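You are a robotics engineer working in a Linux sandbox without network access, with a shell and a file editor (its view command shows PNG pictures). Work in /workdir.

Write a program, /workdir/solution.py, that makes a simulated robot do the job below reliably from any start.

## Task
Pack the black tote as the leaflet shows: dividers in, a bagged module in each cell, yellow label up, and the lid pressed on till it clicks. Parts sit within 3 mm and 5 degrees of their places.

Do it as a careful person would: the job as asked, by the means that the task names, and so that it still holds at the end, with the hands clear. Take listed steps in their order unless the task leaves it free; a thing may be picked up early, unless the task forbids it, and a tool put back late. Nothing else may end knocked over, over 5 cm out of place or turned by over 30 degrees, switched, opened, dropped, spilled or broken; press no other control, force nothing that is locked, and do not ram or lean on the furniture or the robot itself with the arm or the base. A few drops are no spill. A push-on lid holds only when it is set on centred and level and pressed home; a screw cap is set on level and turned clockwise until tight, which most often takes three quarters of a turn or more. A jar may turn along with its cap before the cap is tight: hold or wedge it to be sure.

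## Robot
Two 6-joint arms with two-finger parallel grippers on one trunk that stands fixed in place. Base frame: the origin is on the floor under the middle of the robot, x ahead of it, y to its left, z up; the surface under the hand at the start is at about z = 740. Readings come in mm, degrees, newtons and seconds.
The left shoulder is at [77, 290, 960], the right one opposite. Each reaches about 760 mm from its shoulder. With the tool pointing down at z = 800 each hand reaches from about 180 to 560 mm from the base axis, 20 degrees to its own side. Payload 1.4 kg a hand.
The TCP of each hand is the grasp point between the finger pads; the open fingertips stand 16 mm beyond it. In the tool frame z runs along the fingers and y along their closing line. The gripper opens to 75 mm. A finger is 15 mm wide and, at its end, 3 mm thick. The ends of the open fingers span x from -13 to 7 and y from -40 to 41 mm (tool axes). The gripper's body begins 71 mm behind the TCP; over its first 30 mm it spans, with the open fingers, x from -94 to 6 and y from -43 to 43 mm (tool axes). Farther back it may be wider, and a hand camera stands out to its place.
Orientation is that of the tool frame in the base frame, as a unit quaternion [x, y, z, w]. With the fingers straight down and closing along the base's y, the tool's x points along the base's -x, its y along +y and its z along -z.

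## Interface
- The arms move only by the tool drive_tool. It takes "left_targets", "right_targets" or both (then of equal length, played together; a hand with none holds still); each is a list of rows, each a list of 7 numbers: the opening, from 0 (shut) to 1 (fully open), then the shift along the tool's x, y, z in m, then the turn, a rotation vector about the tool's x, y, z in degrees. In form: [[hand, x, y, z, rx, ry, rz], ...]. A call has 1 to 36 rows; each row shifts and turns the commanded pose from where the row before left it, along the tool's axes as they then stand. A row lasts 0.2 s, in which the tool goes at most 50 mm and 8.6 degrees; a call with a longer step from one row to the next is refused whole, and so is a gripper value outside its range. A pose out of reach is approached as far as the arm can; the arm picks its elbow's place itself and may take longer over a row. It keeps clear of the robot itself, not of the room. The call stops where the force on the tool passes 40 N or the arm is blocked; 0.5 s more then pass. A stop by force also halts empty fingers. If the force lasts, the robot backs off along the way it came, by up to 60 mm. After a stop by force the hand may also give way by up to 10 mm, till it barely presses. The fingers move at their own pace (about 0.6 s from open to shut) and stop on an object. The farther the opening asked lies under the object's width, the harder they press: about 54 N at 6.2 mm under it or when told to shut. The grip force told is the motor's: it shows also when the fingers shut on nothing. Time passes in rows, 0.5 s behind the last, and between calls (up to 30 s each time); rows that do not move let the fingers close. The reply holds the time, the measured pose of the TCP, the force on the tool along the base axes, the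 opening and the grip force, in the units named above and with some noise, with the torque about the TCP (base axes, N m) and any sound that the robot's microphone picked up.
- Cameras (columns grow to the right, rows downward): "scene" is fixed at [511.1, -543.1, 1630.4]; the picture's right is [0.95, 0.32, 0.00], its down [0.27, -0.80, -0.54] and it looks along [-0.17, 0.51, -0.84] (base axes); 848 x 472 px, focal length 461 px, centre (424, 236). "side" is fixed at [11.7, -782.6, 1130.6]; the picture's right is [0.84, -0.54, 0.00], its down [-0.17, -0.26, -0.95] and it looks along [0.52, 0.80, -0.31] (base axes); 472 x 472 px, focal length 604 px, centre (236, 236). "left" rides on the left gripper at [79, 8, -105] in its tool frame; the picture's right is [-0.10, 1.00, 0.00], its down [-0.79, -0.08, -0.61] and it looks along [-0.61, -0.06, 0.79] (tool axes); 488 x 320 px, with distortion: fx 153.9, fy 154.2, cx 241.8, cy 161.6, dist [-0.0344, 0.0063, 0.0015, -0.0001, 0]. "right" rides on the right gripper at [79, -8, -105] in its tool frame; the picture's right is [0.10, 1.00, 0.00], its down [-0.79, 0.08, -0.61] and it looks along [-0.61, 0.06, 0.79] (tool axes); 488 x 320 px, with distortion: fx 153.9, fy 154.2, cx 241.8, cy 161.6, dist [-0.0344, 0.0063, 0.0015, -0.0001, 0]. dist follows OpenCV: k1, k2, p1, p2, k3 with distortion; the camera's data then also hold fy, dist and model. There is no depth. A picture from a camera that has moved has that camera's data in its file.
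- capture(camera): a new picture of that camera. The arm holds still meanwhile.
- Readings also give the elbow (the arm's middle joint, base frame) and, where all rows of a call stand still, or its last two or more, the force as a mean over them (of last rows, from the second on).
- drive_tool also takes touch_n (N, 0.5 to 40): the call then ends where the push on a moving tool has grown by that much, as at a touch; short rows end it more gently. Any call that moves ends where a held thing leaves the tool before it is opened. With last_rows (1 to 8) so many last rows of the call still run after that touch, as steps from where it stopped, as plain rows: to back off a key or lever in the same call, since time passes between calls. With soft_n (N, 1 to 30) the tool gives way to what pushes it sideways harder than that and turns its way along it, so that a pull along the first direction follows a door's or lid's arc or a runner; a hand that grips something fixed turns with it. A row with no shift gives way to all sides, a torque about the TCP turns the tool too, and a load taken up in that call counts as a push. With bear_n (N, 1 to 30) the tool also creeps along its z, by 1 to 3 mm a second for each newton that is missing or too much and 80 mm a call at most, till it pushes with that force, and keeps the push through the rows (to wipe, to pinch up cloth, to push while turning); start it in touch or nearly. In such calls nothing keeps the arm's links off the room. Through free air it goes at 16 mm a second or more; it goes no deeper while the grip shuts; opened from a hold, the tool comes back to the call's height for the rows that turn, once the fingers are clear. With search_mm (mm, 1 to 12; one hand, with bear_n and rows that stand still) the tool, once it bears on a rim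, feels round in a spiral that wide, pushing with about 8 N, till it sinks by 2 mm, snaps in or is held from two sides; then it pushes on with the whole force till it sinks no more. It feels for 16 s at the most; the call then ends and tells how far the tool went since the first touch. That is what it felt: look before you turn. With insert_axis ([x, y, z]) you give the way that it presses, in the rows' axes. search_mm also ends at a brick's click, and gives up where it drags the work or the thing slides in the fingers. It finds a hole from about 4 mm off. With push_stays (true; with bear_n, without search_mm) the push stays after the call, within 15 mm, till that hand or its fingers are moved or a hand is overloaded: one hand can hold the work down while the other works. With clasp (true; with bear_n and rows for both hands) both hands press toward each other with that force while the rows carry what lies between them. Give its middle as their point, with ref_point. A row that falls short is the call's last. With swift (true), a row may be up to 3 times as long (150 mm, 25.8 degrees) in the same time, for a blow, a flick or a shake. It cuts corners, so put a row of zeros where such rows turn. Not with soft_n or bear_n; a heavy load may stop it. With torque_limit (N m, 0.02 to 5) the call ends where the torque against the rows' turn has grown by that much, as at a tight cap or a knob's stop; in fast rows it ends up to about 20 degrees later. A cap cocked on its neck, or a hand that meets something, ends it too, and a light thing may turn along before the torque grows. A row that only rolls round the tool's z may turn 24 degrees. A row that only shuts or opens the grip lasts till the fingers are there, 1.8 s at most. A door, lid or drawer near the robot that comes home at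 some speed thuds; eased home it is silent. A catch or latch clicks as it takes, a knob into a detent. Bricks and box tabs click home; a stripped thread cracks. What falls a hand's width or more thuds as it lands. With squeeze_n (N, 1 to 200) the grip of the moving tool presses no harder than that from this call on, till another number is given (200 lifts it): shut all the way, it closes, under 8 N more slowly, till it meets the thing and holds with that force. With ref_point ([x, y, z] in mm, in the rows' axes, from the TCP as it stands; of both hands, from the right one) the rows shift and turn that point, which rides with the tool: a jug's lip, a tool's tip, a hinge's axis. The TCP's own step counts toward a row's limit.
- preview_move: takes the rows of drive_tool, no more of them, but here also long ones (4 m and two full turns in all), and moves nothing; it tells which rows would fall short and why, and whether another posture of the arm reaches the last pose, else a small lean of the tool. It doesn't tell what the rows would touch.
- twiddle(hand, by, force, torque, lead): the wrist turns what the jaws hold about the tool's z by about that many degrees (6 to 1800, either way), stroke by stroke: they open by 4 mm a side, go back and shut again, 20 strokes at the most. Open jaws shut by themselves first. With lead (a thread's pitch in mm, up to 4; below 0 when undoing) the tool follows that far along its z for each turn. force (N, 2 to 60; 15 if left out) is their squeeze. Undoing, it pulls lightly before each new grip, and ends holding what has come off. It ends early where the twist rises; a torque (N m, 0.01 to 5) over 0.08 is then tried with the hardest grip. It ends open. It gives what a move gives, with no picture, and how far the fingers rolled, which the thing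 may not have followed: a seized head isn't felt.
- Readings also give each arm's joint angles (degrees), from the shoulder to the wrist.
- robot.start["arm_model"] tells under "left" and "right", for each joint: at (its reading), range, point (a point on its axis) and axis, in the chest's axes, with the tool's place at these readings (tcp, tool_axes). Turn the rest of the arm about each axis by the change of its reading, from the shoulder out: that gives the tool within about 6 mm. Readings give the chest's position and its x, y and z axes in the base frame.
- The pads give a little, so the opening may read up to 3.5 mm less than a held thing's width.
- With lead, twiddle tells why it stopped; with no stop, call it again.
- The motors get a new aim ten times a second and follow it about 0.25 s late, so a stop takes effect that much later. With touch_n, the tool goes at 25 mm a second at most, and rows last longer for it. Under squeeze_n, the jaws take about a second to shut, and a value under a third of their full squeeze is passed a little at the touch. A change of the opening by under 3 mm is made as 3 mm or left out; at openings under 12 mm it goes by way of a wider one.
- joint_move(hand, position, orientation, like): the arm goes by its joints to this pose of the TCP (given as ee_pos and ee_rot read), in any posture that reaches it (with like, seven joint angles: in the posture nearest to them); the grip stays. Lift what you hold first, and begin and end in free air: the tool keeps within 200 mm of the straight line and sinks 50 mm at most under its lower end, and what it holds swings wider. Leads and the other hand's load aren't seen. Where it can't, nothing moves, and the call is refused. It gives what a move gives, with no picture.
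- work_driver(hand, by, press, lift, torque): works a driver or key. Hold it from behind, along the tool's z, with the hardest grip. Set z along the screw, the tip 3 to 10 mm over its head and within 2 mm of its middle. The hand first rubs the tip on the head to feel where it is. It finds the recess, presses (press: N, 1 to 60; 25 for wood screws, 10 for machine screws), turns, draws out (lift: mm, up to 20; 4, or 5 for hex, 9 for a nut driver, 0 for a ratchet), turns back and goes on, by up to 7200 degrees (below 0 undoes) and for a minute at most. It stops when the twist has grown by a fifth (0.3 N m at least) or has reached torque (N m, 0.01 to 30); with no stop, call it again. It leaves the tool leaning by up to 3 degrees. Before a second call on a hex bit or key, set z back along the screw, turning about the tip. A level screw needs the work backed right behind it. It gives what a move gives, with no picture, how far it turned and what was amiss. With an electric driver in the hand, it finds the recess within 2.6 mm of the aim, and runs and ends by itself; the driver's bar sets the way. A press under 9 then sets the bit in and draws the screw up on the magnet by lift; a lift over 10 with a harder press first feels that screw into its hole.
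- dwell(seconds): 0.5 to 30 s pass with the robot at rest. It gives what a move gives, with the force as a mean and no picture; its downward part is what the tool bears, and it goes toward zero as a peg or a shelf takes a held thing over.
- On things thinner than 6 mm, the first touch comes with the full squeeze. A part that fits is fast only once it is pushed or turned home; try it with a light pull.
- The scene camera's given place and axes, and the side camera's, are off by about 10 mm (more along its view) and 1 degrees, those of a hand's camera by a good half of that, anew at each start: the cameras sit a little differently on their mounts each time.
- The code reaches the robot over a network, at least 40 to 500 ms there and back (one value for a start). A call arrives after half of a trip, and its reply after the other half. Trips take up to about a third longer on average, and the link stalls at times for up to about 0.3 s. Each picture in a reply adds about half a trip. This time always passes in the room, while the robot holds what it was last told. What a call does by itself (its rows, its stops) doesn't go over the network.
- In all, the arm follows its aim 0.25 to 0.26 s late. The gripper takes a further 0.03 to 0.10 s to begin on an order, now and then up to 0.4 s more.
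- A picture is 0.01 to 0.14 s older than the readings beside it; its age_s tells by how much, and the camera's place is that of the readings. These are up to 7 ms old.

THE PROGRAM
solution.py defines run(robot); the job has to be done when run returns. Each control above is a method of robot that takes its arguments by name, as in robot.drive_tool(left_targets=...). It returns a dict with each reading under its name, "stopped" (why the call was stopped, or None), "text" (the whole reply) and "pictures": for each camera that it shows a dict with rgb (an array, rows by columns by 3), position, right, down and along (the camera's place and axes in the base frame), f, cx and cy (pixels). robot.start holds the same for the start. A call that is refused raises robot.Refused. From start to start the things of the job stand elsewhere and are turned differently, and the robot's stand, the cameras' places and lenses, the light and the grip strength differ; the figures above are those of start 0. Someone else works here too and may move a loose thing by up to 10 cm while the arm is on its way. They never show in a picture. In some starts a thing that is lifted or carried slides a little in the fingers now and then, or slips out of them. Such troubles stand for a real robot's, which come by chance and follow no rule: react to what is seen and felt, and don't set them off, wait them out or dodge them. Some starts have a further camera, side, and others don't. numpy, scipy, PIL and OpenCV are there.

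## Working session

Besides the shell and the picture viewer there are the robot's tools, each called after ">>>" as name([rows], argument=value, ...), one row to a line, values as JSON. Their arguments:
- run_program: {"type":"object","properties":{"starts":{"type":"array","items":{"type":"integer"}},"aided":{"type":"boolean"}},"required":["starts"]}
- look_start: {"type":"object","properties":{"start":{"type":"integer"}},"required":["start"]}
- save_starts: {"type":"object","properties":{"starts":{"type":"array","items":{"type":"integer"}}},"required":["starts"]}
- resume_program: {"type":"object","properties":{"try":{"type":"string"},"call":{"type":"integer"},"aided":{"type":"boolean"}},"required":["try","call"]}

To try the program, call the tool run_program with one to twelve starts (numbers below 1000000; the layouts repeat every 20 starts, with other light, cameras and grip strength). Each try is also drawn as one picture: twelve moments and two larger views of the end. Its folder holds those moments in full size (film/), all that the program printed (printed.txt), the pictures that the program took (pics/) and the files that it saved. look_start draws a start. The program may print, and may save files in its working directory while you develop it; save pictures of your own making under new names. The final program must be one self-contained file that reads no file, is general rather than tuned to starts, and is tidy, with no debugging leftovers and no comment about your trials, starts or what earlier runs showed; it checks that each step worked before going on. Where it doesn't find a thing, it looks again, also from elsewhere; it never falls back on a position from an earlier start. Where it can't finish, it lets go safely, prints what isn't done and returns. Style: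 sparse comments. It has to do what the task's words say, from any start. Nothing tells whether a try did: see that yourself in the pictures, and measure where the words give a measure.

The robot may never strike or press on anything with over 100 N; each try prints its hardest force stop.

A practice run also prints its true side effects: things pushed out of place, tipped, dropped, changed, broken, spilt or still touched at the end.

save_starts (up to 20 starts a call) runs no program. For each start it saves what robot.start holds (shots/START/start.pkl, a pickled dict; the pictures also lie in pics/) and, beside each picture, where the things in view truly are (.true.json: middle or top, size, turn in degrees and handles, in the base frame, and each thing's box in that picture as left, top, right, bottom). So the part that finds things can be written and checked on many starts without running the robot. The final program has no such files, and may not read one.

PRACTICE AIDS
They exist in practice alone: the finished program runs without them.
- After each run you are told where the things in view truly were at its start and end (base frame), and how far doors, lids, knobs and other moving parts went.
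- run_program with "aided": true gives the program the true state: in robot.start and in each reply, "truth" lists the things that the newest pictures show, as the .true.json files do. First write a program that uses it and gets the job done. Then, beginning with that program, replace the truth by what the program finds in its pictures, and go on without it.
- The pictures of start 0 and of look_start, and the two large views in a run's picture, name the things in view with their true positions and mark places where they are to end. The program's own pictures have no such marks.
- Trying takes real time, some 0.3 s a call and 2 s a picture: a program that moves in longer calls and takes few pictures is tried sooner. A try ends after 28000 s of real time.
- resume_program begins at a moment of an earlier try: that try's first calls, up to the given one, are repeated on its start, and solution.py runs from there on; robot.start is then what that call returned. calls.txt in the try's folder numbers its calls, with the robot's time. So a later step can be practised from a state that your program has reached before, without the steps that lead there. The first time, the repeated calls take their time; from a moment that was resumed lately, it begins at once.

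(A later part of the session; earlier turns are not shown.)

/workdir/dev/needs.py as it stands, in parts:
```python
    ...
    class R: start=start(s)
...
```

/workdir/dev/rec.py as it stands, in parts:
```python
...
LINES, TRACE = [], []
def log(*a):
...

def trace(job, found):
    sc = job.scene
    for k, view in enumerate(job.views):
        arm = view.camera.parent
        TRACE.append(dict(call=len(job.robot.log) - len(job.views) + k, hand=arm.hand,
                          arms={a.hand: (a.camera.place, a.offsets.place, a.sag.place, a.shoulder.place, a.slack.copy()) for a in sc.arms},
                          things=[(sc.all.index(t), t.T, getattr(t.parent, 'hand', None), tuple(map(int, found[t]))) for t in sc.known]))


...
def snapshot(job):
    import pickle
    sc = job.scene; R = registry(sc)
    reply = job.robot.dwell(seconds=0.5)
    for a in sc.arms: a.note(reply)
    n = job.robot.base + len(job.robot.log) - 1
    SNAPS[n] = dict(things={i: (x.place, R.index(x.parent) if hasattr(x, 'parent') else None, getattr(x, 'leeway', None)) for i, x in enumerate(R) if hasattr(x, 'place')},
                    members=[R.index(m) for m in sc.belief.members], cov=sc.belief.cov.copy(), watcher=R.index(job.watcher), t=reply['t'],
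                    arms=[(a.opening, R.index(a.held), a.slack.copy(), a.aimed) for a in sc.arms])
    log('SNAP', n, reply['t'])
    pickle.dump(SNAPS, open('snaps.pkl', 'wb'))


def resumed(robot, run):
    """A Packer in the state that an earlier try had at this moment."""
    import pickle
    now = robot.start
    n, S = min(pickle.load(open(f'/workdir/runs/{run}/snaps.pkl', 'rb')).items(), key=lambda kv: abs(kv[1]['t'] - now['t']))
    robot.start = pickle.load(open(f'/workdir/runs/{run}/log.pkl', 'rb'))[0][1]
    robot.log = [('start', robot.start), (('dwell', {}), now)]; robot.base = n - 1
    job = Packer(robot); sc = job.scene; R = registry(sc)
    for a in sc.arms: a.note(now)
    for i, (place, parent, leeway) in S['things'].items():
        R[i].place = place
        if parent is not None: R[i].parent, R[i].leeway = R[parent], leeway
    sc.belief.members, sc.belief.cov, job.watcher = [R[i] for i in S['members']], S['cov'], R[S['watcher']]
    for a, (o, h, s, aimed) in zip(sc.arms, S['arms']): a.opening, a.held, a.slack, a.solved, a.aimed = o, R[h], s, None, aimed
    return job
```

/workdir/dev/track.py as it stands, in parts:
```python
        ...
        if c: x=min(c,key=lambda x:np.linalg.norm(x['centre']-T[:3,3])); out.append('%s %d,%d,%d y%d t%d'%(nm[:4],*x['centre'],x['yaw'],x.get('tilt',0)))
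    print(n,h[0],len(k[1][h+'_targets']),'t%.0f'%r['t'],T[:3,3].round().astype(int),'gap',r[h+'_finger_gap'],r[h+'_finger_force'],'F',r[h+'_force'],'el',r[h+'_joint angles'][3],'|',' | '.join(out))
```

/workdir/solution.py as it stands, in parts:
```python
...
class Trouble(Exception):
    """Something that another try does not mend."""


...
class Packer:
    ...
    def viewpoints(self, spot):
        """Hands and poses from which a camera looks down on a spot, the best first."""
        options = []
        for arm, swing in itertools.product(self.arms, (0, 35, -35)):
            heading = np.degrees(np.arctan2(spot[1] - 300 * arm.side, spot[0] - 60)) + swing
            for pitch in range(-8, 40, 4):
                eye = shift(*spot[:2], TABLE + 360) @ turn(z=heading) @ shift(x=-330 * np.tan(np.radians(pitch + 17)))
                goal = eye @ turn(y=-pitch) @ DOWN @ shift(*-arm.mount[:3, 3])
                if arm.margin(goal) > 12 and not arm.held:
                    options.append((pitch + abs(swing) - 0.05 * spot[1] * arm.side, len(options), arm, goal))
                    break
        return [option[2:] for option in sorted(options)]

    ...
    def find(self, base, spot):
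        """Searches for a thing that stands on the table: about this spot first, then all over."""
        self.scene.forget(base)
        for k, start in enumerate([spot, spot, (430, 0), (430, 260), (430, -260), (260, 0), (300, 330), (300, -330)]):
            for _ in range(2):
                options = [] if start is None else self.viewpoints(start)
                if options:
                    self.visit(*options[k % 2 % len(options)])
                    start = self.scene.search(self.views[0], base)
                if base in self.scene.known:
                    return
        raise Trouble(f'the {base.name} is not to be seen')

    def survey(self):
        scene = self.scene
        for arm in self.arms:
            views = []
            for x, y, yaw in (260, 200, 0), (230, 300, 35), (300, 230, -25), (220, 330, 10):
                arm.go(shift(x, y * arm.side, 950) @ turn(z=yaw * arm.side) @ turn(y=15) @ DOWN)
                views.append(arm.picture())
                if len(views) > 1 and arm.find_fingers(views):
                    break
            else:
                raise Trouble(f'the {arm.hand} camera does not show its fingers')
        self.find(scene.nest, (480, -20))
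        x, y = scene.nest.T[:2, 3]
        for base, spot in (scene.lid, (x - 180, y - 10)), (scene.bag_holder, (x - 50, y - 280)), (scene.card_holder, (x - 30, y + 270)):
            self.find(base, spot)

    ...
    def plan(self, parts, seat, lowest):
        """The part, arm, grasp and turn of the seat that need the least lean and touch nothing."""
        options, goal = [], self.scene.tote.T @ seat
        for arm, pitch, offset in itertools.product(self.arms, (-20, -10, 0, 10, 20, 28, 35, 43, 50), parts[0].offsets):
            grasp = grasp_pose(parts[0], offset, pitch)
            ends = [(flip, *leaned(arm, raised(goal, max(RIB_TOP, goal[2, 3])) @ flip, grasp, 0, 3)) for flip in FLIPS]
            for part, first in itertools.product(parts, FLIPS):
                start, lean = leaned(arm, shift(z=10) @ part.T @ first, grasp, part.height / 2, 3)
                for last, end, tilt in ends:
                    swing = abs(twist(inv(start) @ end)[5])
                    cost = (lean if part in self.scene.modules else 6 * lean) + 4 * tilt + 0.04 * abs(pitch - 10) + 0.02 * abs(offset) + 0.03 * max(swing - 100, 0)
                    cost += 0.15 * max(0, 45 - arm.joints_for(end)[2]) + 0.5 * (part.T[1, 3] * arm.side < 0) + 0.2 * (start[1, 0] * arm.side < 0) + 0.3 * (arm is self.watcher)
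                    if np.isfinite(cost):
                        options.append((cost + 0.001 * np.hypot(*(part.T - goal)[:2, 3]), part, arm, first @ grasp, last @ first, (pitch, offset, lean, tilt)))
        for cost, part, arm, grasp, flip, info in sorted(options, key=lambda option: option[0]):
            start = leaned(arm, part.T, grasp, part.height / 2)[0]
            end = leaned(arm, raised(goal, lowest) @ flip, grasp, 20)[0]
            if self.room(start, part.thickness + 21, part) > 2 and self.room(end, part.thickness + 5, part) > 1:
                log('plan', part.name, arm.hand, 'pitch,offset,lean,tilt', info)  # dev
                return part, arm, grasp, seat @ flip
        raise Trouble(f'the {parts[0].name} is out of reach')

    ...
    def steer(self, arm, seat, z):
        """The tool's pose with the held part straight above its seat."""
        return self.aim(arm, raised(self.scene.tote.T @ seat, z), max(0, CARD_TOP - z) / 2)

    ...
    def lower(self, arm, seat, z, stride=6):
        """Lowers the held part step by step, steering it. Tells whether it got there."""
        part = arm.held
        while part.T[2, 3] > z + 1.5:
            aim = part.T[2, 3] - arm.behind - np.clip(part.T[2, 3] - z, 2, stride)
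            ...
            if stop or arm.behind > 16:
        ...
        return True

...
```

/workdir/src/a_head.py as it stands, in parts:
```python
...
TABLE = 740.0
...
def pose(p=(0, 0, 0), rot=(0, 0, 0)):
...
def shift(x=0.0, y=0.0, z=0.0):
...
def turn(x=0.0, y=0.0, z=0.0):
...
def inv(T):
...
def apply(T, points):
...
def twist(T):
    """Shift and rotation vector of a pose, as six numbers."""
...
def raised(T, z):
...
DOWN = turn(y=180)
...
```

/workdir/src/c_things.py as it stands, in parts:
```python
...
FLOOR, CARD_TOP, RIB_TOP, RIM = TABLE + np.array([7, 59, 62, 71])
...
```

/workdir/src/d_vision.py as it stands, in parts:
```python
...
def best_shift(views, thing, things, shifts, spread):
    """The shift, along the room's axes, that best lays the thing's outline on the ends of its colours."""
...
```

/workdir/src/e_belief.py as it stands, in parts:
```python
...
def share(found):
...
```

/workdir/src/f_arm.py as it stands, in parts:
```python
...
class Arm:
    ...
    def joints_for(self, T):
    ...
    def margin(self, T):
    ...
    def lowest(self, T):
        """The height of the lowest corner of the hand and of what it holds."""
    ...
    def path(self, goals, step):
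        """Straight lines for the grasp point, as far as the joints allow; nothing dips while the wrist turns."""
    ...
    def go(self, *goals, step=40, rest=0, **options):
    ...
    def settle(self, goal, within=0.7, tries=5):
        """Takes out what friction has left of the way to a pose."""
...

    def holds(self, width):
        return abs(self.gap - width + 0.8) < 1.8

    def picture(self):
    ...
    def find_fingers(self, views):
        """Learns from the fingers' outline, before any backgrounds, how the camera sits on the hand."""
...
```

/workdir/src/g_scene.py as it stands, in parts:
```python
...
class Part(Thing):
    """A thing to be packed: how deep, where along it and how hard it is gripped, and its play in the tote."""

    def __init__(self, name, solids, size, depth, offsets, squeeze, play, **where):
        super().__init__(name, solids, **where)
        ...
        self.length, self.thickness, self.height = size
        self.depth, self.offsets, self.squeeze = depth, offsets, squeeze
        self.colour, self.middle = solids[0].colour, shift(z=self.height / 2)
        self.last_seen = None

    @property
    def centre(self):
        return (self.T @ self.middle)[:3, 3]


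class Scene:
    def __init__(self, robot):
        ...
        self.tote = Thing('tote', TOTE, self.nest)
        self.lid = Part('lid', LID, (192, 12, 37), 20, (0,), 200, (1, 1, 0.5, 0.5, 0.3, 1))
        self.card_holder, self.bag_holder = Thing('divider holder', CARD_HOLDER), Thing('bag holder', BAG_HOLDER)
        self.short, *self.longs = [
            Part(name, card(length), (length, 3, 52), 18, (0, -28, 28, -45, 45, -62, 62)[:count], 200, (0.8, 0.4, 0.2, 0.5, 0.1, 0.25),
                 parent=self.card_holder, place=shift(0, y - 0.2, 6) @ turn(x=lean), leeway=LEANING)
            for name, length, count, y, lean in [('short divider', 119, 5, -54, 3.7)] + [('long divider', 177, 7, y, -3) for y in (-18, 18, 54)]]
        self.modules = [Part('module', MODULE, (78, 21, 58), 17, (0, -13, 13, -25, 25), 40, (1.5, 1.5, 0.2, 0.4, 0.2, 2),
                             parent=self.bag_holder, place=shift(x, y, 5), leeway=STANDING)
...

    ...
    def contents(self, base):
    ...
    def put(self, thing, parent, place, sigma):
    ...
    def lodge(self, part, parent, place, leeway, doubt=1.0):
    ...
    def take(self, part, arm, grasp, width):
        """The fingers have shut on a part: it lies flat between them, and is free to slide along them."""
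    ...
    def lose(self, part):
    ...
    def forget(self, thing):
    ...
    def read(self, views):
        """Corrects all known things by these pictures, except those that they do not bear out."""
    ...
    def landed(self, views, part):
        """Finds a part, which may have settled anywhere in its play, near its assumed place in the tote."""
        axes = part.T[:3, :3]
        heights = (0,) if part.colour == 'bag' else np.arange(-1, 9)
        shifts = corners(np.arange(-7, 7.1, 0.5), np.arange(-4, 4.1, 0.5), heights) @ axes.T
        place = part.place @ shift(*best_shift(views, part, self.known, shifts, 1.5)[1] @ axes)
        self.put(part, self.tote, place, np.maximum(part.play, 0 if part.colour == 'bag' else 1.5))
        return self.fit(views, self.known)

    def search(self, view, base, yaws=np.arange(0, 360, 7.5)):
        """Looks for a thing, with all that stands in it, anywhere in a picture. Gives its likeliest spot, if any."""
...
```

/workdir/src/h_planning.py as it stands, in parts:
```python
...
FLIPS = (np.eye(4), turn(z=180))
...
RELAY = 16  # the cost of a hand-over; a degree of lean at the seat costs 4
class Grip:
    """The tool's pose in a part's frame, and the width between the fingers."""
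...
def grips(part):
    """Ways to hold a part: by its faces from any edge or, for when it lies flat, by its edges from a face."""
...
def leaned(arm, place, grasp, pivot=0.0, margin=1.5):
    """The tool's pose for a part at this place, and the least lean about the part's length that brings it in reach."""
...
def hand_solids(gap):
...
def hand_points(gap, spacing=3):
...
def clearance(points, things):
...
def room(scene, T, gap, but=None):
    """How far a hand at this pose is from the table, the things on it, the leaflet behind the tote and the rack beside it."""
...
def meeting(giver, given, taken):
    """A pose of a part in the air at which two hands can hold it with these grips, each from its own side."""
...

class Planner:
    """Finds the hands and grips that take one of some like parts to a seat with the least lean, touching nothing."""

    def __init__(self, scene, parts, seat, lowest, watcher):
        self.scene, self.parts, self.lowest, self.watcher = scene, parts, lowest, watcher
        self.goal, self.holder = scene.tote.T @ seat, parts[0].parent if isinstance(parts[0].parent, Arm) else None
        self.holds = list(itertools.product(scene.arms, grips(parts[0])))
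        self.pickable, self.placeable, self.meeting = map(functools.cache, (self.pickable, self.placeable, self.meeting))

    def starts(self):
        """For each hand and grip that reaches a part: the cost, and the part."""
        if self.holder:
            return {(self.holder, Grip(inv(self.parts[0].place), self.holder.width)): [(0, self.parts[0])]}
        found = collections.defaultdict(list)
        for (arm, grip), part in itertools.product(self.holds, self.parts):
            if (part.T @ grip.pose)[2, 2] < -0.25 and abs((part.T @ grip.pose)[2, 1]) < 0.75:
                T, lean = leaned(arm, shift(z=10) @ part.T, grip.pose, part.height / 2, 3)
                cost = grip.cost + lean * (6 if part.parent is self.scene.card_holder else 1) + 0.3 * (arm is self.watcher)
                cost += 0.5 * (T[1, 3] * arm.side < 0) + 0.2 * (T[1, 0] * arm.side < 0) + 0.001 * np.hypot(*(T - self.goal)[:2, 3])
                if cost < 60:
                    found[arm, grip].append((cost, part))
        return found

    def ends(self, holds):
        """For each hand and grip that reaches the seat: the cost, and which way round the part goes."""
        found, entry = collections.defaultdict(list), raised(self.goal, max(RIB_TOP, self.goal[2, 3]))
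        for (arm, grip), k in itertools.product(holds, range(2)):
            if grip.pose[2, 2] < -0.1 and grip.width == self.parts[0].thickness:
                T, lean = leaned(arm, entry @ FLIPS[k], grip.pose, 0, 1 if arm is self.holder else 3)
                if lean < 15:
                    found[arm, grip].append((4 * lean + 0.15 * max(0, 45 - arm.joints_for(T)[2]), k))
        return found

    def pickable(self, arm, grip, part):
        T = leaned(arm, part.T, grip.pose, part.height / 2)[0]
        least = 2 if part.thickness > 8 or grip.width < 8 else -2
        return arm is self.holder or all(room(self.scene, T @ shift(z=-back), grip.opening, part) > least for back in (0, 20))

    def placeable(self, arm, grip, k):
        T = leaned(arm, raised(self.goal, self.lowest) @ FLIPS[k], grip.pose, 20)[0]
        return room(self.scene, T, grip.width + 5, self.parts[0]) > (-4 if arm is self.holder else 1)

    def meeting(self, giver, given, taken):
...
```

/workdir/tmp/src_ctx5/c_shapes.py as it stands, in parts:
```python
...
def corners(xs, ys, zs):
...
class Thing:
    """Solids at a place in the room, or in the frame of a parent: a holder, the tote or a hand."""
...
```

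```bash
cd /workdir && python3 - <<'E'
p='/workdir/src/h_planning.py'; s=open(p).read()
i=s.index('class Planner:')
s=s[:i]+'''class Planner:
    """Finds the hands and grips that take one of some like parts to a seat with the least lean, touching nothing."""

    def __init__(self, scene, parts, seat, watcher):
        self.scene, self.parts, self.watcher, self.goal = scene, parts, watcher, scene.tote.T @ seat
        self.holder = next((arm for arm in scene.arms if arm.held), None)
        self.grips = list(grips(parts[0]))
        self.pickable, self.placeable, self.meeting = map(functools.cache, (self.pickable, self.placeable, meeting))

    def starts(self):
        """Cost, hand and grip, and part, for all that are in reach."""
        if self.holder:
            yield 0, (self.holder, self.holder.grip_now), self.holder.held
            return
        for arm, grip, part in itertools.product(self.scene.arms, self.grips, self.parts):
            upward = (part.T @ grip.pose)[2]
            if upward[2] < -0.25 and abs(upward[1]) < 0.75:
                T, lean = leaned(arm, shift(z=10) @ part.T, grip.pose, part.height / 2, 3)
                cost = grip.cost + lean * (6 if part.parent is self.scene.card_holder else 1) + 0.3 * (arm is self.watcher)
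                cost += 0.5 * (T[1, 3] * arm.side < 0) + 0.2 * (T[1, 0] * arm.side < 0) + 0.001 * np.hypot(*(T - self.goal)[:2, 3])
                if cost < 60:
                    yield cost, (arm, grip), part

    def ends(self, holds):
        """Cost, hand and grip, and half turns of the part, for all that reach the seat."""
        part, entry = self.parts[0], raised(self.goal, max(RIB_TOP, self.goal[2, 3]))
        for (arm, grip), k in itertools.product(holds, range(2)):
            if grip.pose[2, 3] > part.height - 22 and grip.width == part.thickness:
                T, lean = leaned(arm, entry @ FLIPS[k], grip.pose, 0, 1 if arm is self.holder else 3)
                if lean < 15:
                    yield 4 * lean + 0.15 * max(0, 45 - arm.joints_for(T)[2]), (arm, grip), k

    def pickable(self, hold, part):
        arm, grip = hold
        T, least = leaned(arm, part.T, grip.pose, part.height / 2)[0], 2 if part.thickness > 8 or grip.width < 8 else -2
        return arm is self.holder or all(room(self.scene, T @ shift(z=-back), grip.opening, part) > least for back in (0, 20))

    def placeable(self, hold, k):
        (arm, grip), part = hold, self.parts[0]
        T = leaned(arm, self.goal @ shift(z=part.drop) @ FLIPS[k], grip.pose, 20)[0]
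        return room(self.scene, T, grip.width + 5, part) > (-4 if arm is self.holder else 1)

    def first_sound(self, routes):
        for route in sorted(routes, key=cheapest):
            _, part, holds, k = route
            if (self.pickable(holds[0], part) and self.placeable(holds[-1], k)
                    and all(self.meeting(*given, taken[1]) is not None for given, taken in zip(holds, holds[1:]))):
                return route
        return None

    def route(self):
        """Cost, part, the hands and grips that it passes through, and its half turns at the seat; or None."""
        starts = list(self.starts())
        ends = list(self.ends([*itertools.product(self.scene.arms, self.grips)] + [start[1] for start in starts if self.holder]))
        direct = self.first_sound(
            (first + last + 0.03 * max(0, abs(twist(inv(part.T) @ self.goal @ FLIPS[k])[5]) - 100), part, [start], k)
            for first, start, part in starts for last, end, k in ends if start == end)
        if direct and direct[0] < RELAY or self.parts[0] is self.scene.lid:
            return direct
        starts, ends = self.shortlist(starts, self.pickable), self.shortlist([(c + hold[1].cost, hold, k) for c, hold, k in ends], self.placeable)
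        between = [grip for grip in self.grips if grip.pose[2, 2] > -0.4 and grip.cost < 1.7]
        routes = [direct] if direct else []
        for arm in self.scene.arms:
            routes += [(first + last + RELAY, part, [start, end], k)
                       for first, start, part in starts[arm] for last, end, k in ends[arm.other]]
            routes += [(first + last + 2 * RELAY + grip.cost, part, [start, (arm.other, grip), end], k)
                       for first, start, part in starts[arm][:25] for last, end, k in ends[arm][:25] for grip in between]
        return self.first_sound(routes)

    def shortlist(self, options, sound):
        """For each hand, the cheapest sound option with each grip."""
        kept = {}
        for option in sorted(options, key=cheapest):
            if option[1] not in kept and sound(*option[1:]):
                kept[option[1]] = option
        return {arm: [option for hold, option in kept.items() if hold[0] is arm] for arm in self.scene.arms}
'''
open(p,'w').write(s)

p='/workdir/src/f_arm.py'; s=open(p).read()
s=s.replace('''    def holds(self, width):
''','''    @property
    def grip_now(self):
        return Grip(inv(self.held.place), self.width)

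    def holds(self, width):
''')
open(p,'w').write(s)

p='/workdir/src/g_scene.py'; s=open(p).read()
s=s.replace('''    """A thing to be packed: how deep, where along it and how hard it is gripped, and its play in the tote."""

    def __init__(self, name, solids, size, depth, offsets, squeeze, play, **where):''','''    """A thing to be packed: how deep, where along it and how hard it is gripped, how far it may drop into its seat, and its play there."""

    def __init__(self, name, solids, size, depth, offsets, squeeze, drop, play, **where):''')
s=s.replace("self.depth, self.offsets, self.squeeze = depth, offsets, squeeze","self.depth, self.offsets, self.squeeze, self.drop = depth, offsets, squeeze, drop")
s=s.replace("20, (0,), 200, (1, 1, 0.5","20, (0,), 200, 0, (1, 1, 0.5")
s=s.replace("[:count], 200, (0.8","[:count], 200, 2, (0.8")
s=s.replace("-25, 25), 40, (1.5","-25, 25), 40, 28, (1.5")
s=s.replace('''        heights = (0,) if part.colour == 'bag' else np.arange(-1, 9)
        shifts = corners(np.arange(-7, 7.1, 0.5), np.arange(-4, 4.1, 0.5), heights) @ axes.T
        place = part.place @ shift(*best_shift(views, part, self.known, shifts, 1.5)[1] @ axes)
        self.put(part, self.tote, place, np.maximum(part.play, 0 if part.colour == 'bag' else 1.5))
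''','''        if part in self.modules:
            shifts, doubt = corners(np.arange(-7, 7.1, 0.5), np.arange(-4, 4.1, 0.5), (0,)), part.play
        else:
            shifts, doubt = corners((0,), (0,), np.arange(-1, 9)), np.maximum(part.play, (0, 0, 1.5, 0, 0.7, 0))
        self.put(part, self.tote, part.place @ shift(*best_shift(views, part, self.known, shifts @ axes.T, 1.5)[1] @ axes), doubt)
''')
open(p,'w').write(s)
E
cat > src/i_job.py <<'E'


# ---------------------------------------------------------------- the job

class Setback(Exception):
    """A step went wrong in a way that another try may mend."""


class Trouble(Exception):
    """Something that another try does not mend."""


class Packer:
    CLEAR = RIM + 18  # a part's underside over the tote

    def __init__(self, robot):
        self.robot, self.scene = robot, Scene(robot)
        self.arms, self.watcher, self.views = self.scene.arms, None, []
        self.unseen = collections.Counter()

    # moving

    def move(self, arm, *goals, **options):
        stop = arm.go(*goals, **options)
        if arm.held and not arm.holds(arm.width):
            part = arm.held
            self.scene.lose(part)
            raise Setback(f'the {part.name} slipped out')
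        return stop

    def travel(self, arm, goal, **options):
        """Goes to a pose by way of a height that clears all that is on the table."""
        for _ in range(2):
            over = [shift(z=max(0, self.scene.top + 20 - arm.lowest(T))) @ T for T in (arm.T, goal)]
            if not self.move(arm, *over, goal, **options):
                return
        raise Setback(f'the {arm.hand} arm was stopped on its way')

    def park(self, arm):
        goal = shift(220, 400 * arm.side, 980) @ DOWN
        if arm is self.watcher:
            self.watcher = None
        if np.linalg.norm(arm.T[:3, 3] - goal[:3, 3]) > 40:
            self.travel(arm, goal)

    # looking

    def look(self, *arms):
        self.views = [arm.picture() for arm in arms if arm]
        found = self.scene.read(self.views)
        trace(self, found)  # dev
        return found

    def viewpoints(self, spot, height=360):
        """Hands and poses from which a camera looks down on a spot, the best first."""
        options = []
        for arm, swing in itertools.product(self.arms, (0, 35, -35)):
            heading = np.degrees(np.arctan2(spot[1] - 300 * arm.side, spot[0] - 60)) + swing
            for pitch in range(-8, 40, 4):
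                eye = shift(*spot[:2], TABLE + height) @ turn(z=heading) @ shift(x=(30 - height) * np.tan(np.radians(pitch + 17)))
                goal = eye @ turn(y=-pitch) @ DOWN @ shift(*-arm.mount[:3, 3])
                if arm.margin(goal) > 12 and not arm.held:
                    options.append((pitch + abs(swing) - 0.05 * spot[1] * arm.side, arm, goal))
                    break
        return [option[1:] for option in sorted(options, key=cheapest)]

    def visit(self, arm, goal):
        self.park(arm.other)
        self.travel(arm, shift(z=max(0, 930 - arm.T[2, 3])) @ arm.T)
        arm.opening, self.watcher = 0.2, None
        self.travel(arm, goal)
        return self.look(arm)

    def find(self, base, spot):
        """Searches for a thing that stands on the table: about this spot first, then all over."""
        self.scene.forget(base)
        for k, start in enumerate([spot, spot, (430, 0), (430, 260), (430, -260), (260, 0), (300, 330), (300, -330)]):
            for _ in range(2):
                options = [] if start is None else self.viewpoints(start)
                if options:
                    self.visit(*options[k % 2 % len(options)])
                    start = self.scene.search(self.views[0], base)
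                if base in self.scene.known:
                    return
        raise Trouble(f'the {base.name} is not to be seen')

    def locate(self, part):
        raise Trouble(f'the {part.name} is lost')

    def survey(self):
        scene = self.scene
        for arm in self.arms:
            views = []
            for x, y, yaw in (260, 200, 0), (230, 300, 35), (300, 230, -25), (220, 330, 10):
                arm.go(shift(x, y * arm.side, 950) @ turn(z=yaw * arm.side) @ turn(y=15) @ DOWN)
                views.append(arm.picture())
                if len(views) > 1 and arm.find_fingers(views):
                    break
            else:
                raise Trouble(f'the {arm.hand} camera does not show its fingers')
        self.find(scene.nest, (480, -20))
        x, y = scene.nest.T[:2, 3]
        for base, spot in (scene.lid, (x - 180, y - 10)), (scene.bag_holder, (x - 50, y - 280)), (scene.card_holder, (x - 30, y + 270)):
            self.find(base, spot)

    def recover(self):
        """Finds again what has been lost from sight."""
        scene = self.scene
        for thing in scene.all:
            if thing not in scene.known:
                if getattr(thing, 'last_seen', None) is not None:
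                    self.locate(thing)
                elif thing.parent is None:
                    self.find(thing, thing.T[:2, 3])

    def watch(self, arm, spot, busy, bearings=(25, 15, 35, 45)):
        """Stands a hand where its camera sees a spot from the side, clear of the other hand's poses."""
        hands = [Thing(solids=hand_solids(25), place=T) for T in busy]
        options = []
        for distance, bearing, pitch in itertools.product(range(250, 351, 20), bearings, (15, 5, 28, -5)):
            eye = shift(*spot[:2], 960) @ turn(z=-bearing * arm.side) @ shift(x=-distance)
            goal = eye @ turn(z=45 * arm.side) @ turn(y=-pitch) @ DOWN @ shift(*-arm.mount[:3, 3])
            options.append((-min(arm.margin(goal), 6) - min(clearance(apply(goal, hand_points(15, 8)), hands), 15), goal))
        arm.opening = 0.2
        self.travel(arm, min(options, key=cheapest)[1])
        self.watcher = arm

    # fetching

    def sight(self, arm, part):
        """Makes sure that a part is where it is thought to be."""
        found = self.look(arm)
        log('at part', tuple(found[part]), part.T[:3, 3])  # dev
        if share(found[part]) < 0.4:
            base = part.parent or part
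            self.unseen[part] += 1
            if self.unseen[part] % 2 and base in self.scene.colours:
                self.scene.forget(base)
            else:
                self.scene.lose(part)
            raise Setback(f'the {part.name} is not where it was')

    def seize(self, arm, part, grip):
        """Shuts the fingers on a part. Opens them again if they have not met it."""
        arm.grip(0, squeeze_n=6 if part.thickness < 8 < grip.width else part.squeeze)
        log('gripped', arm.gap, arm.reply[arm.hand + '_finger_force'], arm.force, twist(inv(arm.T) @ part.T @ grip.pose))  # dev
        if not arm.holds(grip.width):
            arm.grip(grip.opening)
            arm.go(arm.T @ shift(z=-40), step=20)
            return False
        return True

    def pick(self, arm, part, grip, meanwhile):
        def over(back):
            return leaned(arm, shift(*back * outward) @ part.T, grip.pose, grip.pose[2, 3])[0]

        lodged = part.parent is not None
        outward = part.T[:3, 2] if lodged else -(part.T @ grip.pose)[:3, 2]
        arm.opening = grip.opening / 75
        self.travel(arm, over(50))
        meanwhile()
        for back, step in (part.depth + 8, 15), (0, 8):
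            self.sight(arm, part)
            arm.go(over(back), step=step)
        arm.settle(over(0), 1.3)
        if not self.seize(arm, part, grip):
            self.scene.lose(part)
            raise Setback(f'the fingers missed the {part.name}')
        self.scene.take(part, arm, grip.pose, grip.width)
        out = shift(*20 * (outward if lodged else np.array([0, 0, 1]))) @ part.T
        self.move(arm, *[self.aim(arm, place) for place in (out, shift(z=max(0, self.CLEAR - out[2, 3])) @ out)], step=20)

    def hand_over(self, giver, grip):
        part, taker = giver.held, giver.other
        self.park(taker)
        self.travel(giver, meeting(giver, giver.grip_now, grip) @ inv(part.place))
        taker.opening = grip.opening / 75
        for back, step in (80, 40), (35, 15), (0, 8):
            stop = taker.go(part.T @ grip.pose @ shift(z=-back), step=step)
            found = self.look(giver, taker)
            log('meet', back, stop, tuple(found[part]), twist(inv(taker.T) @ part.T @ grip.pose))  # dev
            if stop or share(found[part]) < 0.3:
                taker.go(part.T @ grip.pose @ shift(z=-90), step=20)
                self.move(giver, giver.T)
                raise Setback('the hands did not meet')
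        taker.settle(part.T @ grip.pose, 1.3)
        if not self.seize(taker, part, grip):
            raise Setback(f'the {taker.hand} hand missed the {part.name}')
        opening = giver.grip_now.opening
        self.scene.take(part, taker, grip.pose, grip.width)
        giver.grip(opening)
        giver.go(giver.T @ shift(z=-70), step=20)
        self.park(giver)
        self.look(taker)

    def aim(self, arm, place, pivot=0):
        return leaned(arm, place, inv(arm.held.place), pivot)[0]

    def fetch(self, parts, seat):
        """Brings one of these parts over a seat, in view of the other hand. Gives the arm, and the seat turned to suit."""
        scene, watching = self.scene, False
        for _ in range(5):
            parts = [arm.held for arm in self.arms if arm.held] or [part for part in parts if part.parent is None] or parts
            route = Planner(scene, parts, seat, self.watcher).route()
            if not route:
                raise Trouble(f'the {parts[0].name} is out of reach')
            cost, part, ((arm, grip), *later), k = route
            log('plan', part.name, cost, *[(a.hand, g.pose[:3, 3], twist(g.pose @ DOWN)[3:]) for a, g in route[2]])  # dev
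            goal = scene.tote.T @ seat @ FLIPS[k]
            busy = [leaned(arm, raised(goal, z), grip.pose)[0] for z in (self.CLEAR, RIB_TOP, goal[2, 3])]
            if not arm.held:
                watching = not later and (part.T - goal)[1, 3] * arm.side > 150
                if not watching or self.watcher is not arm.other:
                    self.park(arm.other)
                if self.watcher is arm:
                    self.park(arm)
                self.pick(arm, part, grip, lambda: watching and self.watch(arm.other, goal[:3, 3], busy))
            elif later:
                self.hand_over(arm, later[0][1])
                watching = False
            if arm.held and not later:
                if not watching:
                    self.park(arm.other)
                self.travel(arm, self.aim(arm, raised(goal, self.CLEAR)), step=30)
                if not watching:
                    self.watch(arm.other, goal[:3, 3], busy)
                return arm, seat @ FLIPS[k]
        raise Setback(f'the {parts[0].name} does not get into a hand that can place it')

    # placing

    def check(self, arm, seat):
        """Makes sure that the held part and the tote are both seen."""
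        scene, part = self.scene, arm.held
        for _ in range(2):
            found = self.look(arm, self.watcher)
            log('held', tuple(found[part]), tuple(found[scene.tote]), 'off', twist(inv(scene.tote.T @ seat) @ part.T))  # dev
            tote_seen = share(found[scene.tote]) > 0.5 or part is scene.lid
            if tote_seen and share(found[part]) > 0.4:
                return
            self.move(arm, shift(z=6) @ arm.T)
        if not tote_seen:
            scene.forget(scene.nest)
        raise Setback(f'the {part.name} and the tote are not seen together')

    def steer(self, arm, seat, z):
        """The tool's pose with the held part straight above its seat."""
        return self.aim(arm, raised(self.scene.tote.T @ seat, z), max(0, CARD_TOP - z) / 2)

    def miss(self, arm, seat, z=None):
        part = arm.held
        miss = twist(inv(part.T) @ self.steer(arm, seat, z or part.T[2, 3]) @ part.place)
        log('  cen', miss)  # dev
        return np.linalg.norm(miss * [1, 1, 0.4, 0.3, 0.3, part.length / 115])

    def line_up(self, arm, seat, within, z=None):
        """Brings the held part straight above its seat, and to this height if one is given, till a look bears that out."""
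        for looks in range(5):
            for _ in range(6):
                if self.miss(arm, seat, z) < within:
                    break
                goal = self.steer(arm, seat, z or arm.held.T[2, 3] - arm.behind)
                self.move(arm, goal, rest=2, gain=(0.6, 0.6, 0.5 if z else 0))
            self.check(arm, seat)
            if self.miss(arm, seat, z) < within + 0.15 * (1 + looks):
                break

    def lower(self, arm, seat, z, stride=6):
        """Lowers the held part step by step, steering it. Tells whether it got there."""
        part = arm.held
        for _ in range(50):
            if part.T[2, 3] < z + 1.5:
                return True
            aim = part.T[2, 3] - arm.behind - np.clip(part.T[2, 3] - z, 2, stride)
            stop = self.move(arm, self.steer(arm, seat, aim), step=stride / 2 + 1, gain=(0.35, 0.35, 0))
            log('  low', twist(inv(self.scene.tote.T @ seat) @ part.T), arm.force, arm.behind)  # dev
            if stop or arm.behind > 16:
                break
        self.move(arm, arm.T, gain=(0, 0, 0))
        return False

    def enter(self, arm, seat):
        """Brings the held part's lower edge in between the dividers or ribs."""
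        for _ in range(4):
            self.check(arm, seat)
            self.lower(arm, seat, RIM + 4, 8)
            self.line_up(arm, seat, 0.7 if arm.held.thickness < 8 else 1.2)
            if self.lower(arm, seat, CARD_TOP - 12):
                return self.check(arm, seat)
            log('BLOCKED')  # dev
            self.move(arm, self.aim(arm, raised(arm.held.T, RIM + 8)), step=20)
        raise Setback(f'the {arm.held.name} does not go in')

    def insert(self, parts, seat):
        scene = self.scene
        arm, seat = self.fetch(parts, seat)
        part = arm.held
        self.enter(arm, seat)
        gap = part.thickness + (4 if part in scene.modules else 8)
        end = 1 + next(z for z in np.arange(FLOOR, RIM + 60) if room(scene, self.steer(arm, seat, z - 3), gap + 3) > 0.5)
        down = self.lower(arm, seat, end)
        if part in scene.modules:
            self.line_up(arm, seat, 0.55, end)
        log('release', down, end, twist(inv(scene.tote.T @ seat) @ part.T), arm.force, room(scene, arm.T, gap))  # dev
        arm.grip(gap)
        log('opened', arm.gap, twist(inv(scene.tote.T @ seat) @ part.T))  # dev
        if arm.gap < gap - 1.2:
            arm.grip(gap - 3.1)
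        grasp, held = inv(part.place), part.T
        scene.lodge(part, scene.tote, seat, part.play)
        arm.go(leaned(arm, shift(z=25) @ held, grasp, part.height)[0], step=12)
        arm.opening = 0.6 if room(scene, arm.T, 45) > 3 else arm.opening
        arm.go(leaned(arm, raised(held, max(RIM - 15, held[2, 3] + 28)), grasp, part.height)[0], step=20)
        self.look(arm, self.watcher)
        found = scene.landed(self.views, part)
        trace(self, found, True)  # dev
        off = twist(inv(seat) @ part.place)
        log('PLACED', part.name, tuple(found[part]), off)  # dev
        if share(found[part]) < 0.25 or off[2] > 2.5:
            scene.lose(part)
            raise Setback(f'the {part.name} is not seen in its seat')

    def close(self, seat):
        scene, lid = self.scene, self.scene.lid
        arm, seat = self.fetch([lid], seat)
        for tries in range(4):
            self.check(arm, seat)
            self.lower(arm, seat, RIM + 5, 6)
            for bearings in (80, 70, 90), (25, 15, 35, 45):
                self.watch(arm.other, lid.centre, [arm.T], bearings)
                self.line_up(arm, seat, 0.5)
            self.lower(arm, seat, RIM - 12, 4)
            self.check(arm, seat)
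            if lid.T[2, 3] < RIM - 3:
                break
            self.move(arm, self.aim(arm, raised(lid.T, RIM + 10)), step=10)
        else:
            raise Setback('the lid does not go over the rim')
        arm.clicked, rest = False, arm.T
        for depth in range(12, 160, 6):
            stop = arm.go(shift(z=-depth) @ rest, step=6, gain=(0, 0, 0))
            log('press', stop, twist(inv(scene.tote.T @ seat) @ lid.T), arm.force)  # dev
            if stop or arm.force[2] > 37 or arm.clicked:
                break
        arm.go(shift(z=-3) @ rest, step=10)
        if not arm.clicked:
            raise Setback('the lid did not click')
        arm.grip(30)
        scene.lodge(lid, scene.tote, seat, lid.play)
        arm.go(shift(z=45) @ rest, step=20)
        found = self.look(arm, self.watcher)
        log('LID', arm.clicked, tuple(found[lid]), twist(inv(seat) @ lid.place))  # dev

    # the whole

    def taken(self, seat):
        return any(np.linalg.norm((part.place - seat)[:3, 3]) < 10 and abs(part.place[:3, 0] @ seat[:3, 0]) > 0.9
                   for part in self.scene.contents(self.scene.tote))

    def steps(self):
        scene, floor = self.scene, shift(z=FLOOR - TABLE)
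        yield [scene.short], floor @ turn(z=90)
        for y in -31, 0, 31:
            yield scene.longs, floor @ shift(y=y)
        for x, y in itertools.product((43.8, -43.8), (-46, -15.5, 15.5, 46)):
            yield scene.modules, floor @ shift(x, y)
        yield [scene.lid], shift(z=62)

    def pack(self):
        scene = self.scene
        if not scene.known:
            self.survey()
        for parts, seat in self.steps():
            for _ in range(7):
                try:
                    self.recover()
                    if self.taken(seat):
                        break
                    if parts[0] is scene.lid:
                        self.close(seat)
                    else:
                        self.insert([part for part in parts if part.parent is not scene.tote], seat)
                    snapshot(self)  # dev
                except Setback as setback:
                    print(f'{setback}; trying again')
                    log('SETBACK', setback)  # dev
            else:
                raise Trouble(f'the {parts[0].name} could not be placed')
        for arm in self.arms:
            self.park(arm)
E
python3 - <<'E'
p='/workdir/dev/rec.py'; s=open(p).read()
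s=s.replace('''def trace(job, found):
    sc = job.scene
''','''def trace(job, found, again=False):
    sc = job.scene
    if again: del TRACE[-len(job.views):]
''')
s=s.replace("arms=[(a.opening, R.index(a.held), a.slack.copy(), a.aimed) for a in sc.arms])","arms=[(a.opening, R.index(a.held), a.slack.copy(), a.aimed, a.width) for a in sc.arms], seen={i: x.last_seen for i, x in enumerate(R) if hasattr(x, 'last_seen')})")
s=s.replace("for a, (o, h, s, aimed) in zip(sc.arms, S['arms']): a.opening, a.held, a.slack, a.solved, a.aimed = o, R[h], s, None, aimed","for a, (o, h, s, aimed, *w) in zip(sc.arms, S['arms']): a.opening, a.held, a.slack, a.solved, a.aimed, a.width = o, R[h], s, None, aimed, (w or [0])[0]\n    for i, x in S.get('seen', {}).items(): R[i].last_seen = x")
open(p,'w').write(s)
E
cat > dev/routes.py <<'E'
import os; os.environ['OMP_NUM_THREADS'] = os.environ['OPENBLAS_NUM_THREADS'] = '1'
import sys,time; sys.path.insert(0,'/workdir/dev')
from needs import *
def name(a,g):
    z=g.pose[:3,2]; p=np.degrees(np.arctan2(z[0]*np.sign(-g.pose[0,0]*z[2]+1e-9),-z[2]))
    return '%s%+.0f/%.0f'%(a.hand[0],g.pose[0,3],p)
for s in map(int,sys.argv[1:]):
    job=scene(s); sc=job.scene; out=[]; t0=time.time()
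    for parts,seat in job.steps():
        parts=[p for p in parts if p.parent is not sc.tote]
        r=Planner(sc,parts,seat,None).route()
        if r is None: out.append('NONE'); part=parts[0]; k=0
        else: c,part,holds,k=r; out.append('%.0f:'%c+'>'.join(name(*h) for h in holds))
        sc.lodge(part,sc.tote,seat@FLIPS[k],part.play)
    print(s,'%.0fs'%(time.time()-t0),*out)
E
./build.sh dev/m_try.py && (python3 dev/routes.py 0 1 2 3 4 5 6 7 8 9 > tmp/r1.txt 2>&1 & python3 dev/routes.py 17 14 19 10 11 12 13 15 16 18 > tmp/r2.txt 2>&1; wait; cat tmp/r1.txt tmp/r2.txt)
```

```text
0 9s 1:l+0/-20 2:l-45/10 2:l+28/-20 2:l+28/-10 2:r+25/-35 1:r+0/-28 0:r+0/-20 0:r+0/-10 1:r+0/10 0:r+0/-10 0:r+0/-0 0:r+0/-0 0:r+0/-20
1 8s 1:r+0/-20 1:r+28/-20 1:l-45/-20 1:l-28/-20 0:r+0/-10 0:r+0/-0 0:r+0/-0 1:r+0/10 0:r+0/-10 1:r+0/-10 1:r+0/-10 1:r+0/-10 0:r+0/-10
2 7s 0:l+0/-20 1:l-28/-20 1:l-28/-10 1:l+28/-10 1:l+0/-28 2:l+0/-35 1:r+0/-28 1:r+0/-28 1:r+0/-35 1:r+0/-28 0:r+0/-10 0:r+0/-10 0:l+0/-10
3 8s 0:l+0/-20 1:l-45/-20 1:l-28/-20 1:l-28/-10 0:r+0/-20 0:r+0/-10 0:r+0/-10 0:r+0/-10 0:r+0/-10 0:r+0/-10 0:r+0/-0 1:r+0/-0 0:r+0/-10
4 9s 0:l+0/-20 1:l-28/-28 1:l-28/-20 1:l-28/-10 2:l-13/-35 1:r+0/-28 0:r+0/-20 0:r+0/-10 1:r+0/-28 0:r+0/-10 0:r+0/-10 0:r+0/-10 0:r+0/-20
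5 9s 1:r+0/-10 1:r+28/-10 2:r+28/-28 1:l-28/-28 1:r+0/-0 0:r+0/-10 0:r+0/-10 0:r+0/-0 0:r+0/-10 0:r+0/-10 0:r+0/-10 1:r+0/-10 0:r+0/-10
6 11s 1:l+0/-28 4:l-28/20 2:l-28/10 1:l-45/-10 11:l+13/-66 4:r+25/-50 3:r+25/-43 4:r+0/-35 7:r+0/40 4:r+0/-43 5:r+0/-35 9:r+0/-20 1:l+0/-28
7 9s 0:l+0/-10 1:l-28/-10 1:l-28/-10 1:l+28/-10 1:r+0/-28 0:r+0/-20 0:r+0/-10 0:r+0/-10 0:r+0/-10 0:r+0/-10 0:r+0/-10 1:r+0/-0 0:r+0/-10
8 10s 1:l+0/-28 3:l-28/20 2:l-28/10 1:l-28/-0 4:l+0/-50 4:r+25/-50 3:r+25/-43 1:r+0/-35 5:r+0/40 3:r+13/20 4:r+0/-28 5:r+0/-28 1:l+0/-28
9 11s 1:l+0/-28 3:l-28/20 2:l-28/10 1:l-28/-20 10:r+25/-58 4:r+25/-50 3:r+25/-43 1:r+0/-35 5:r-13/-58 3:r+13/20 2:r+13/10 2:r+0/-20 1:l+0/-28
17 22s 3:l+0/-50 37:l-28/-20>r+28/-66 7:l-45/-58 14:l-28/-50 39:r+25/-20>l-25/-74 14:r-25/-58 5:r+0/-50 4:r+0/-35 41:r+13/-58 13:r+13/-58 12:r+0/-43 13:r+0/-58 3:r+0/-50
14 15s 1:r+0/-20 2:r+28/-35 19:l-87/55>r+28/-10 2:l-28/-43 4:r+0/30 1:r+0/-35 0:r+0/-20 0:r+0/-10 4:r+0/30 0:r+0/-20 0:r+0/-10 0:r+0/-10 0:r+0/-20
19 9s 0:l+0/-10 1:l-28/-10 1:l+28/-10 1:l+28/-10 1:l+0/-20 2:l+0/-35 2:r+0/-43 1:r+0/-35 3:r+25/-43 1:r+0/-35 1:r+0/-28 1:r+13/-10 0:l+0/-10
10 9s 0:l+0/-20 1:l-28/-20 1:l-28/-10 1:l+28/-10 2:l+0/-35 2:r+0/-43 1:r+0/-28 1:r+0/-28 1:r+0/-35 1:r+0/-28 0:r+0/-10 0:r+0/-10 0:l+0/-10
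11 9s 0:l+0/-10 1:l-28/-10 1:l-28/-10 1:l+28/-10 1:r+0/-28 0:r+0/-20 0:r+0/-10 0:r+0/-10 0:r+0/-10 0:r+0/-10 0:r+0/-10 0:r+0/-10 0:r+0/-10
12 8s 1:l+0/-10 1:l-28/-10 1:l-28/-0 1:l-28/-0 1:l+0/-28 1:r+0/-35 1:r+0/-28 1:r+0/-28 1:r+0/-28 0:r+0/-20 0:r+0/-10 1:r+0/-0 0:l+0/-10
13 9s 1:l+0/-20 1:l-28/-0 1:l-45/-0 1:l-45/-0 1:l+0/-28 2:l+0/-35 1:r+0/-28 1:r+0/-28 1:r+0/-35 1:r+0/-28 0:r+0/-10 0:r+0/-10 0:l+0/-10
15 9s 0:l+0/-20 1:l-28/-28 1:l-28/-20 1:l-28/-10 2:l+0/-35 1:r+0/-28 0:r+0/-20 0:r+0/-10 1:r+0/-28 0:r+0/-10 0:r+0/-10 0:r+0/-10 0:r+0/-20
16 9s 0:l+0/-10 1:l+28/-10 1:l+28/-10 1:l+28/-10 1:l+0/-20 1:l+0/-20 1:r+0/-28 1:r+0/-28 1:r+0/-28 0:r+0/-20 0:r+0/-10 0:r+0/-10 0:l+0/-10
18 9s 0:l+0/-20 1:l-28/-28 1:l-28/-20 1:l-28/-10 2:l+0/-35 1:r+0/-28 0:r+0/-20 0:r+0/-10 1:r+0/-28 0:r+0/-10 0:r+0/-10 0:r+0/-10 0:r+0/-20
```

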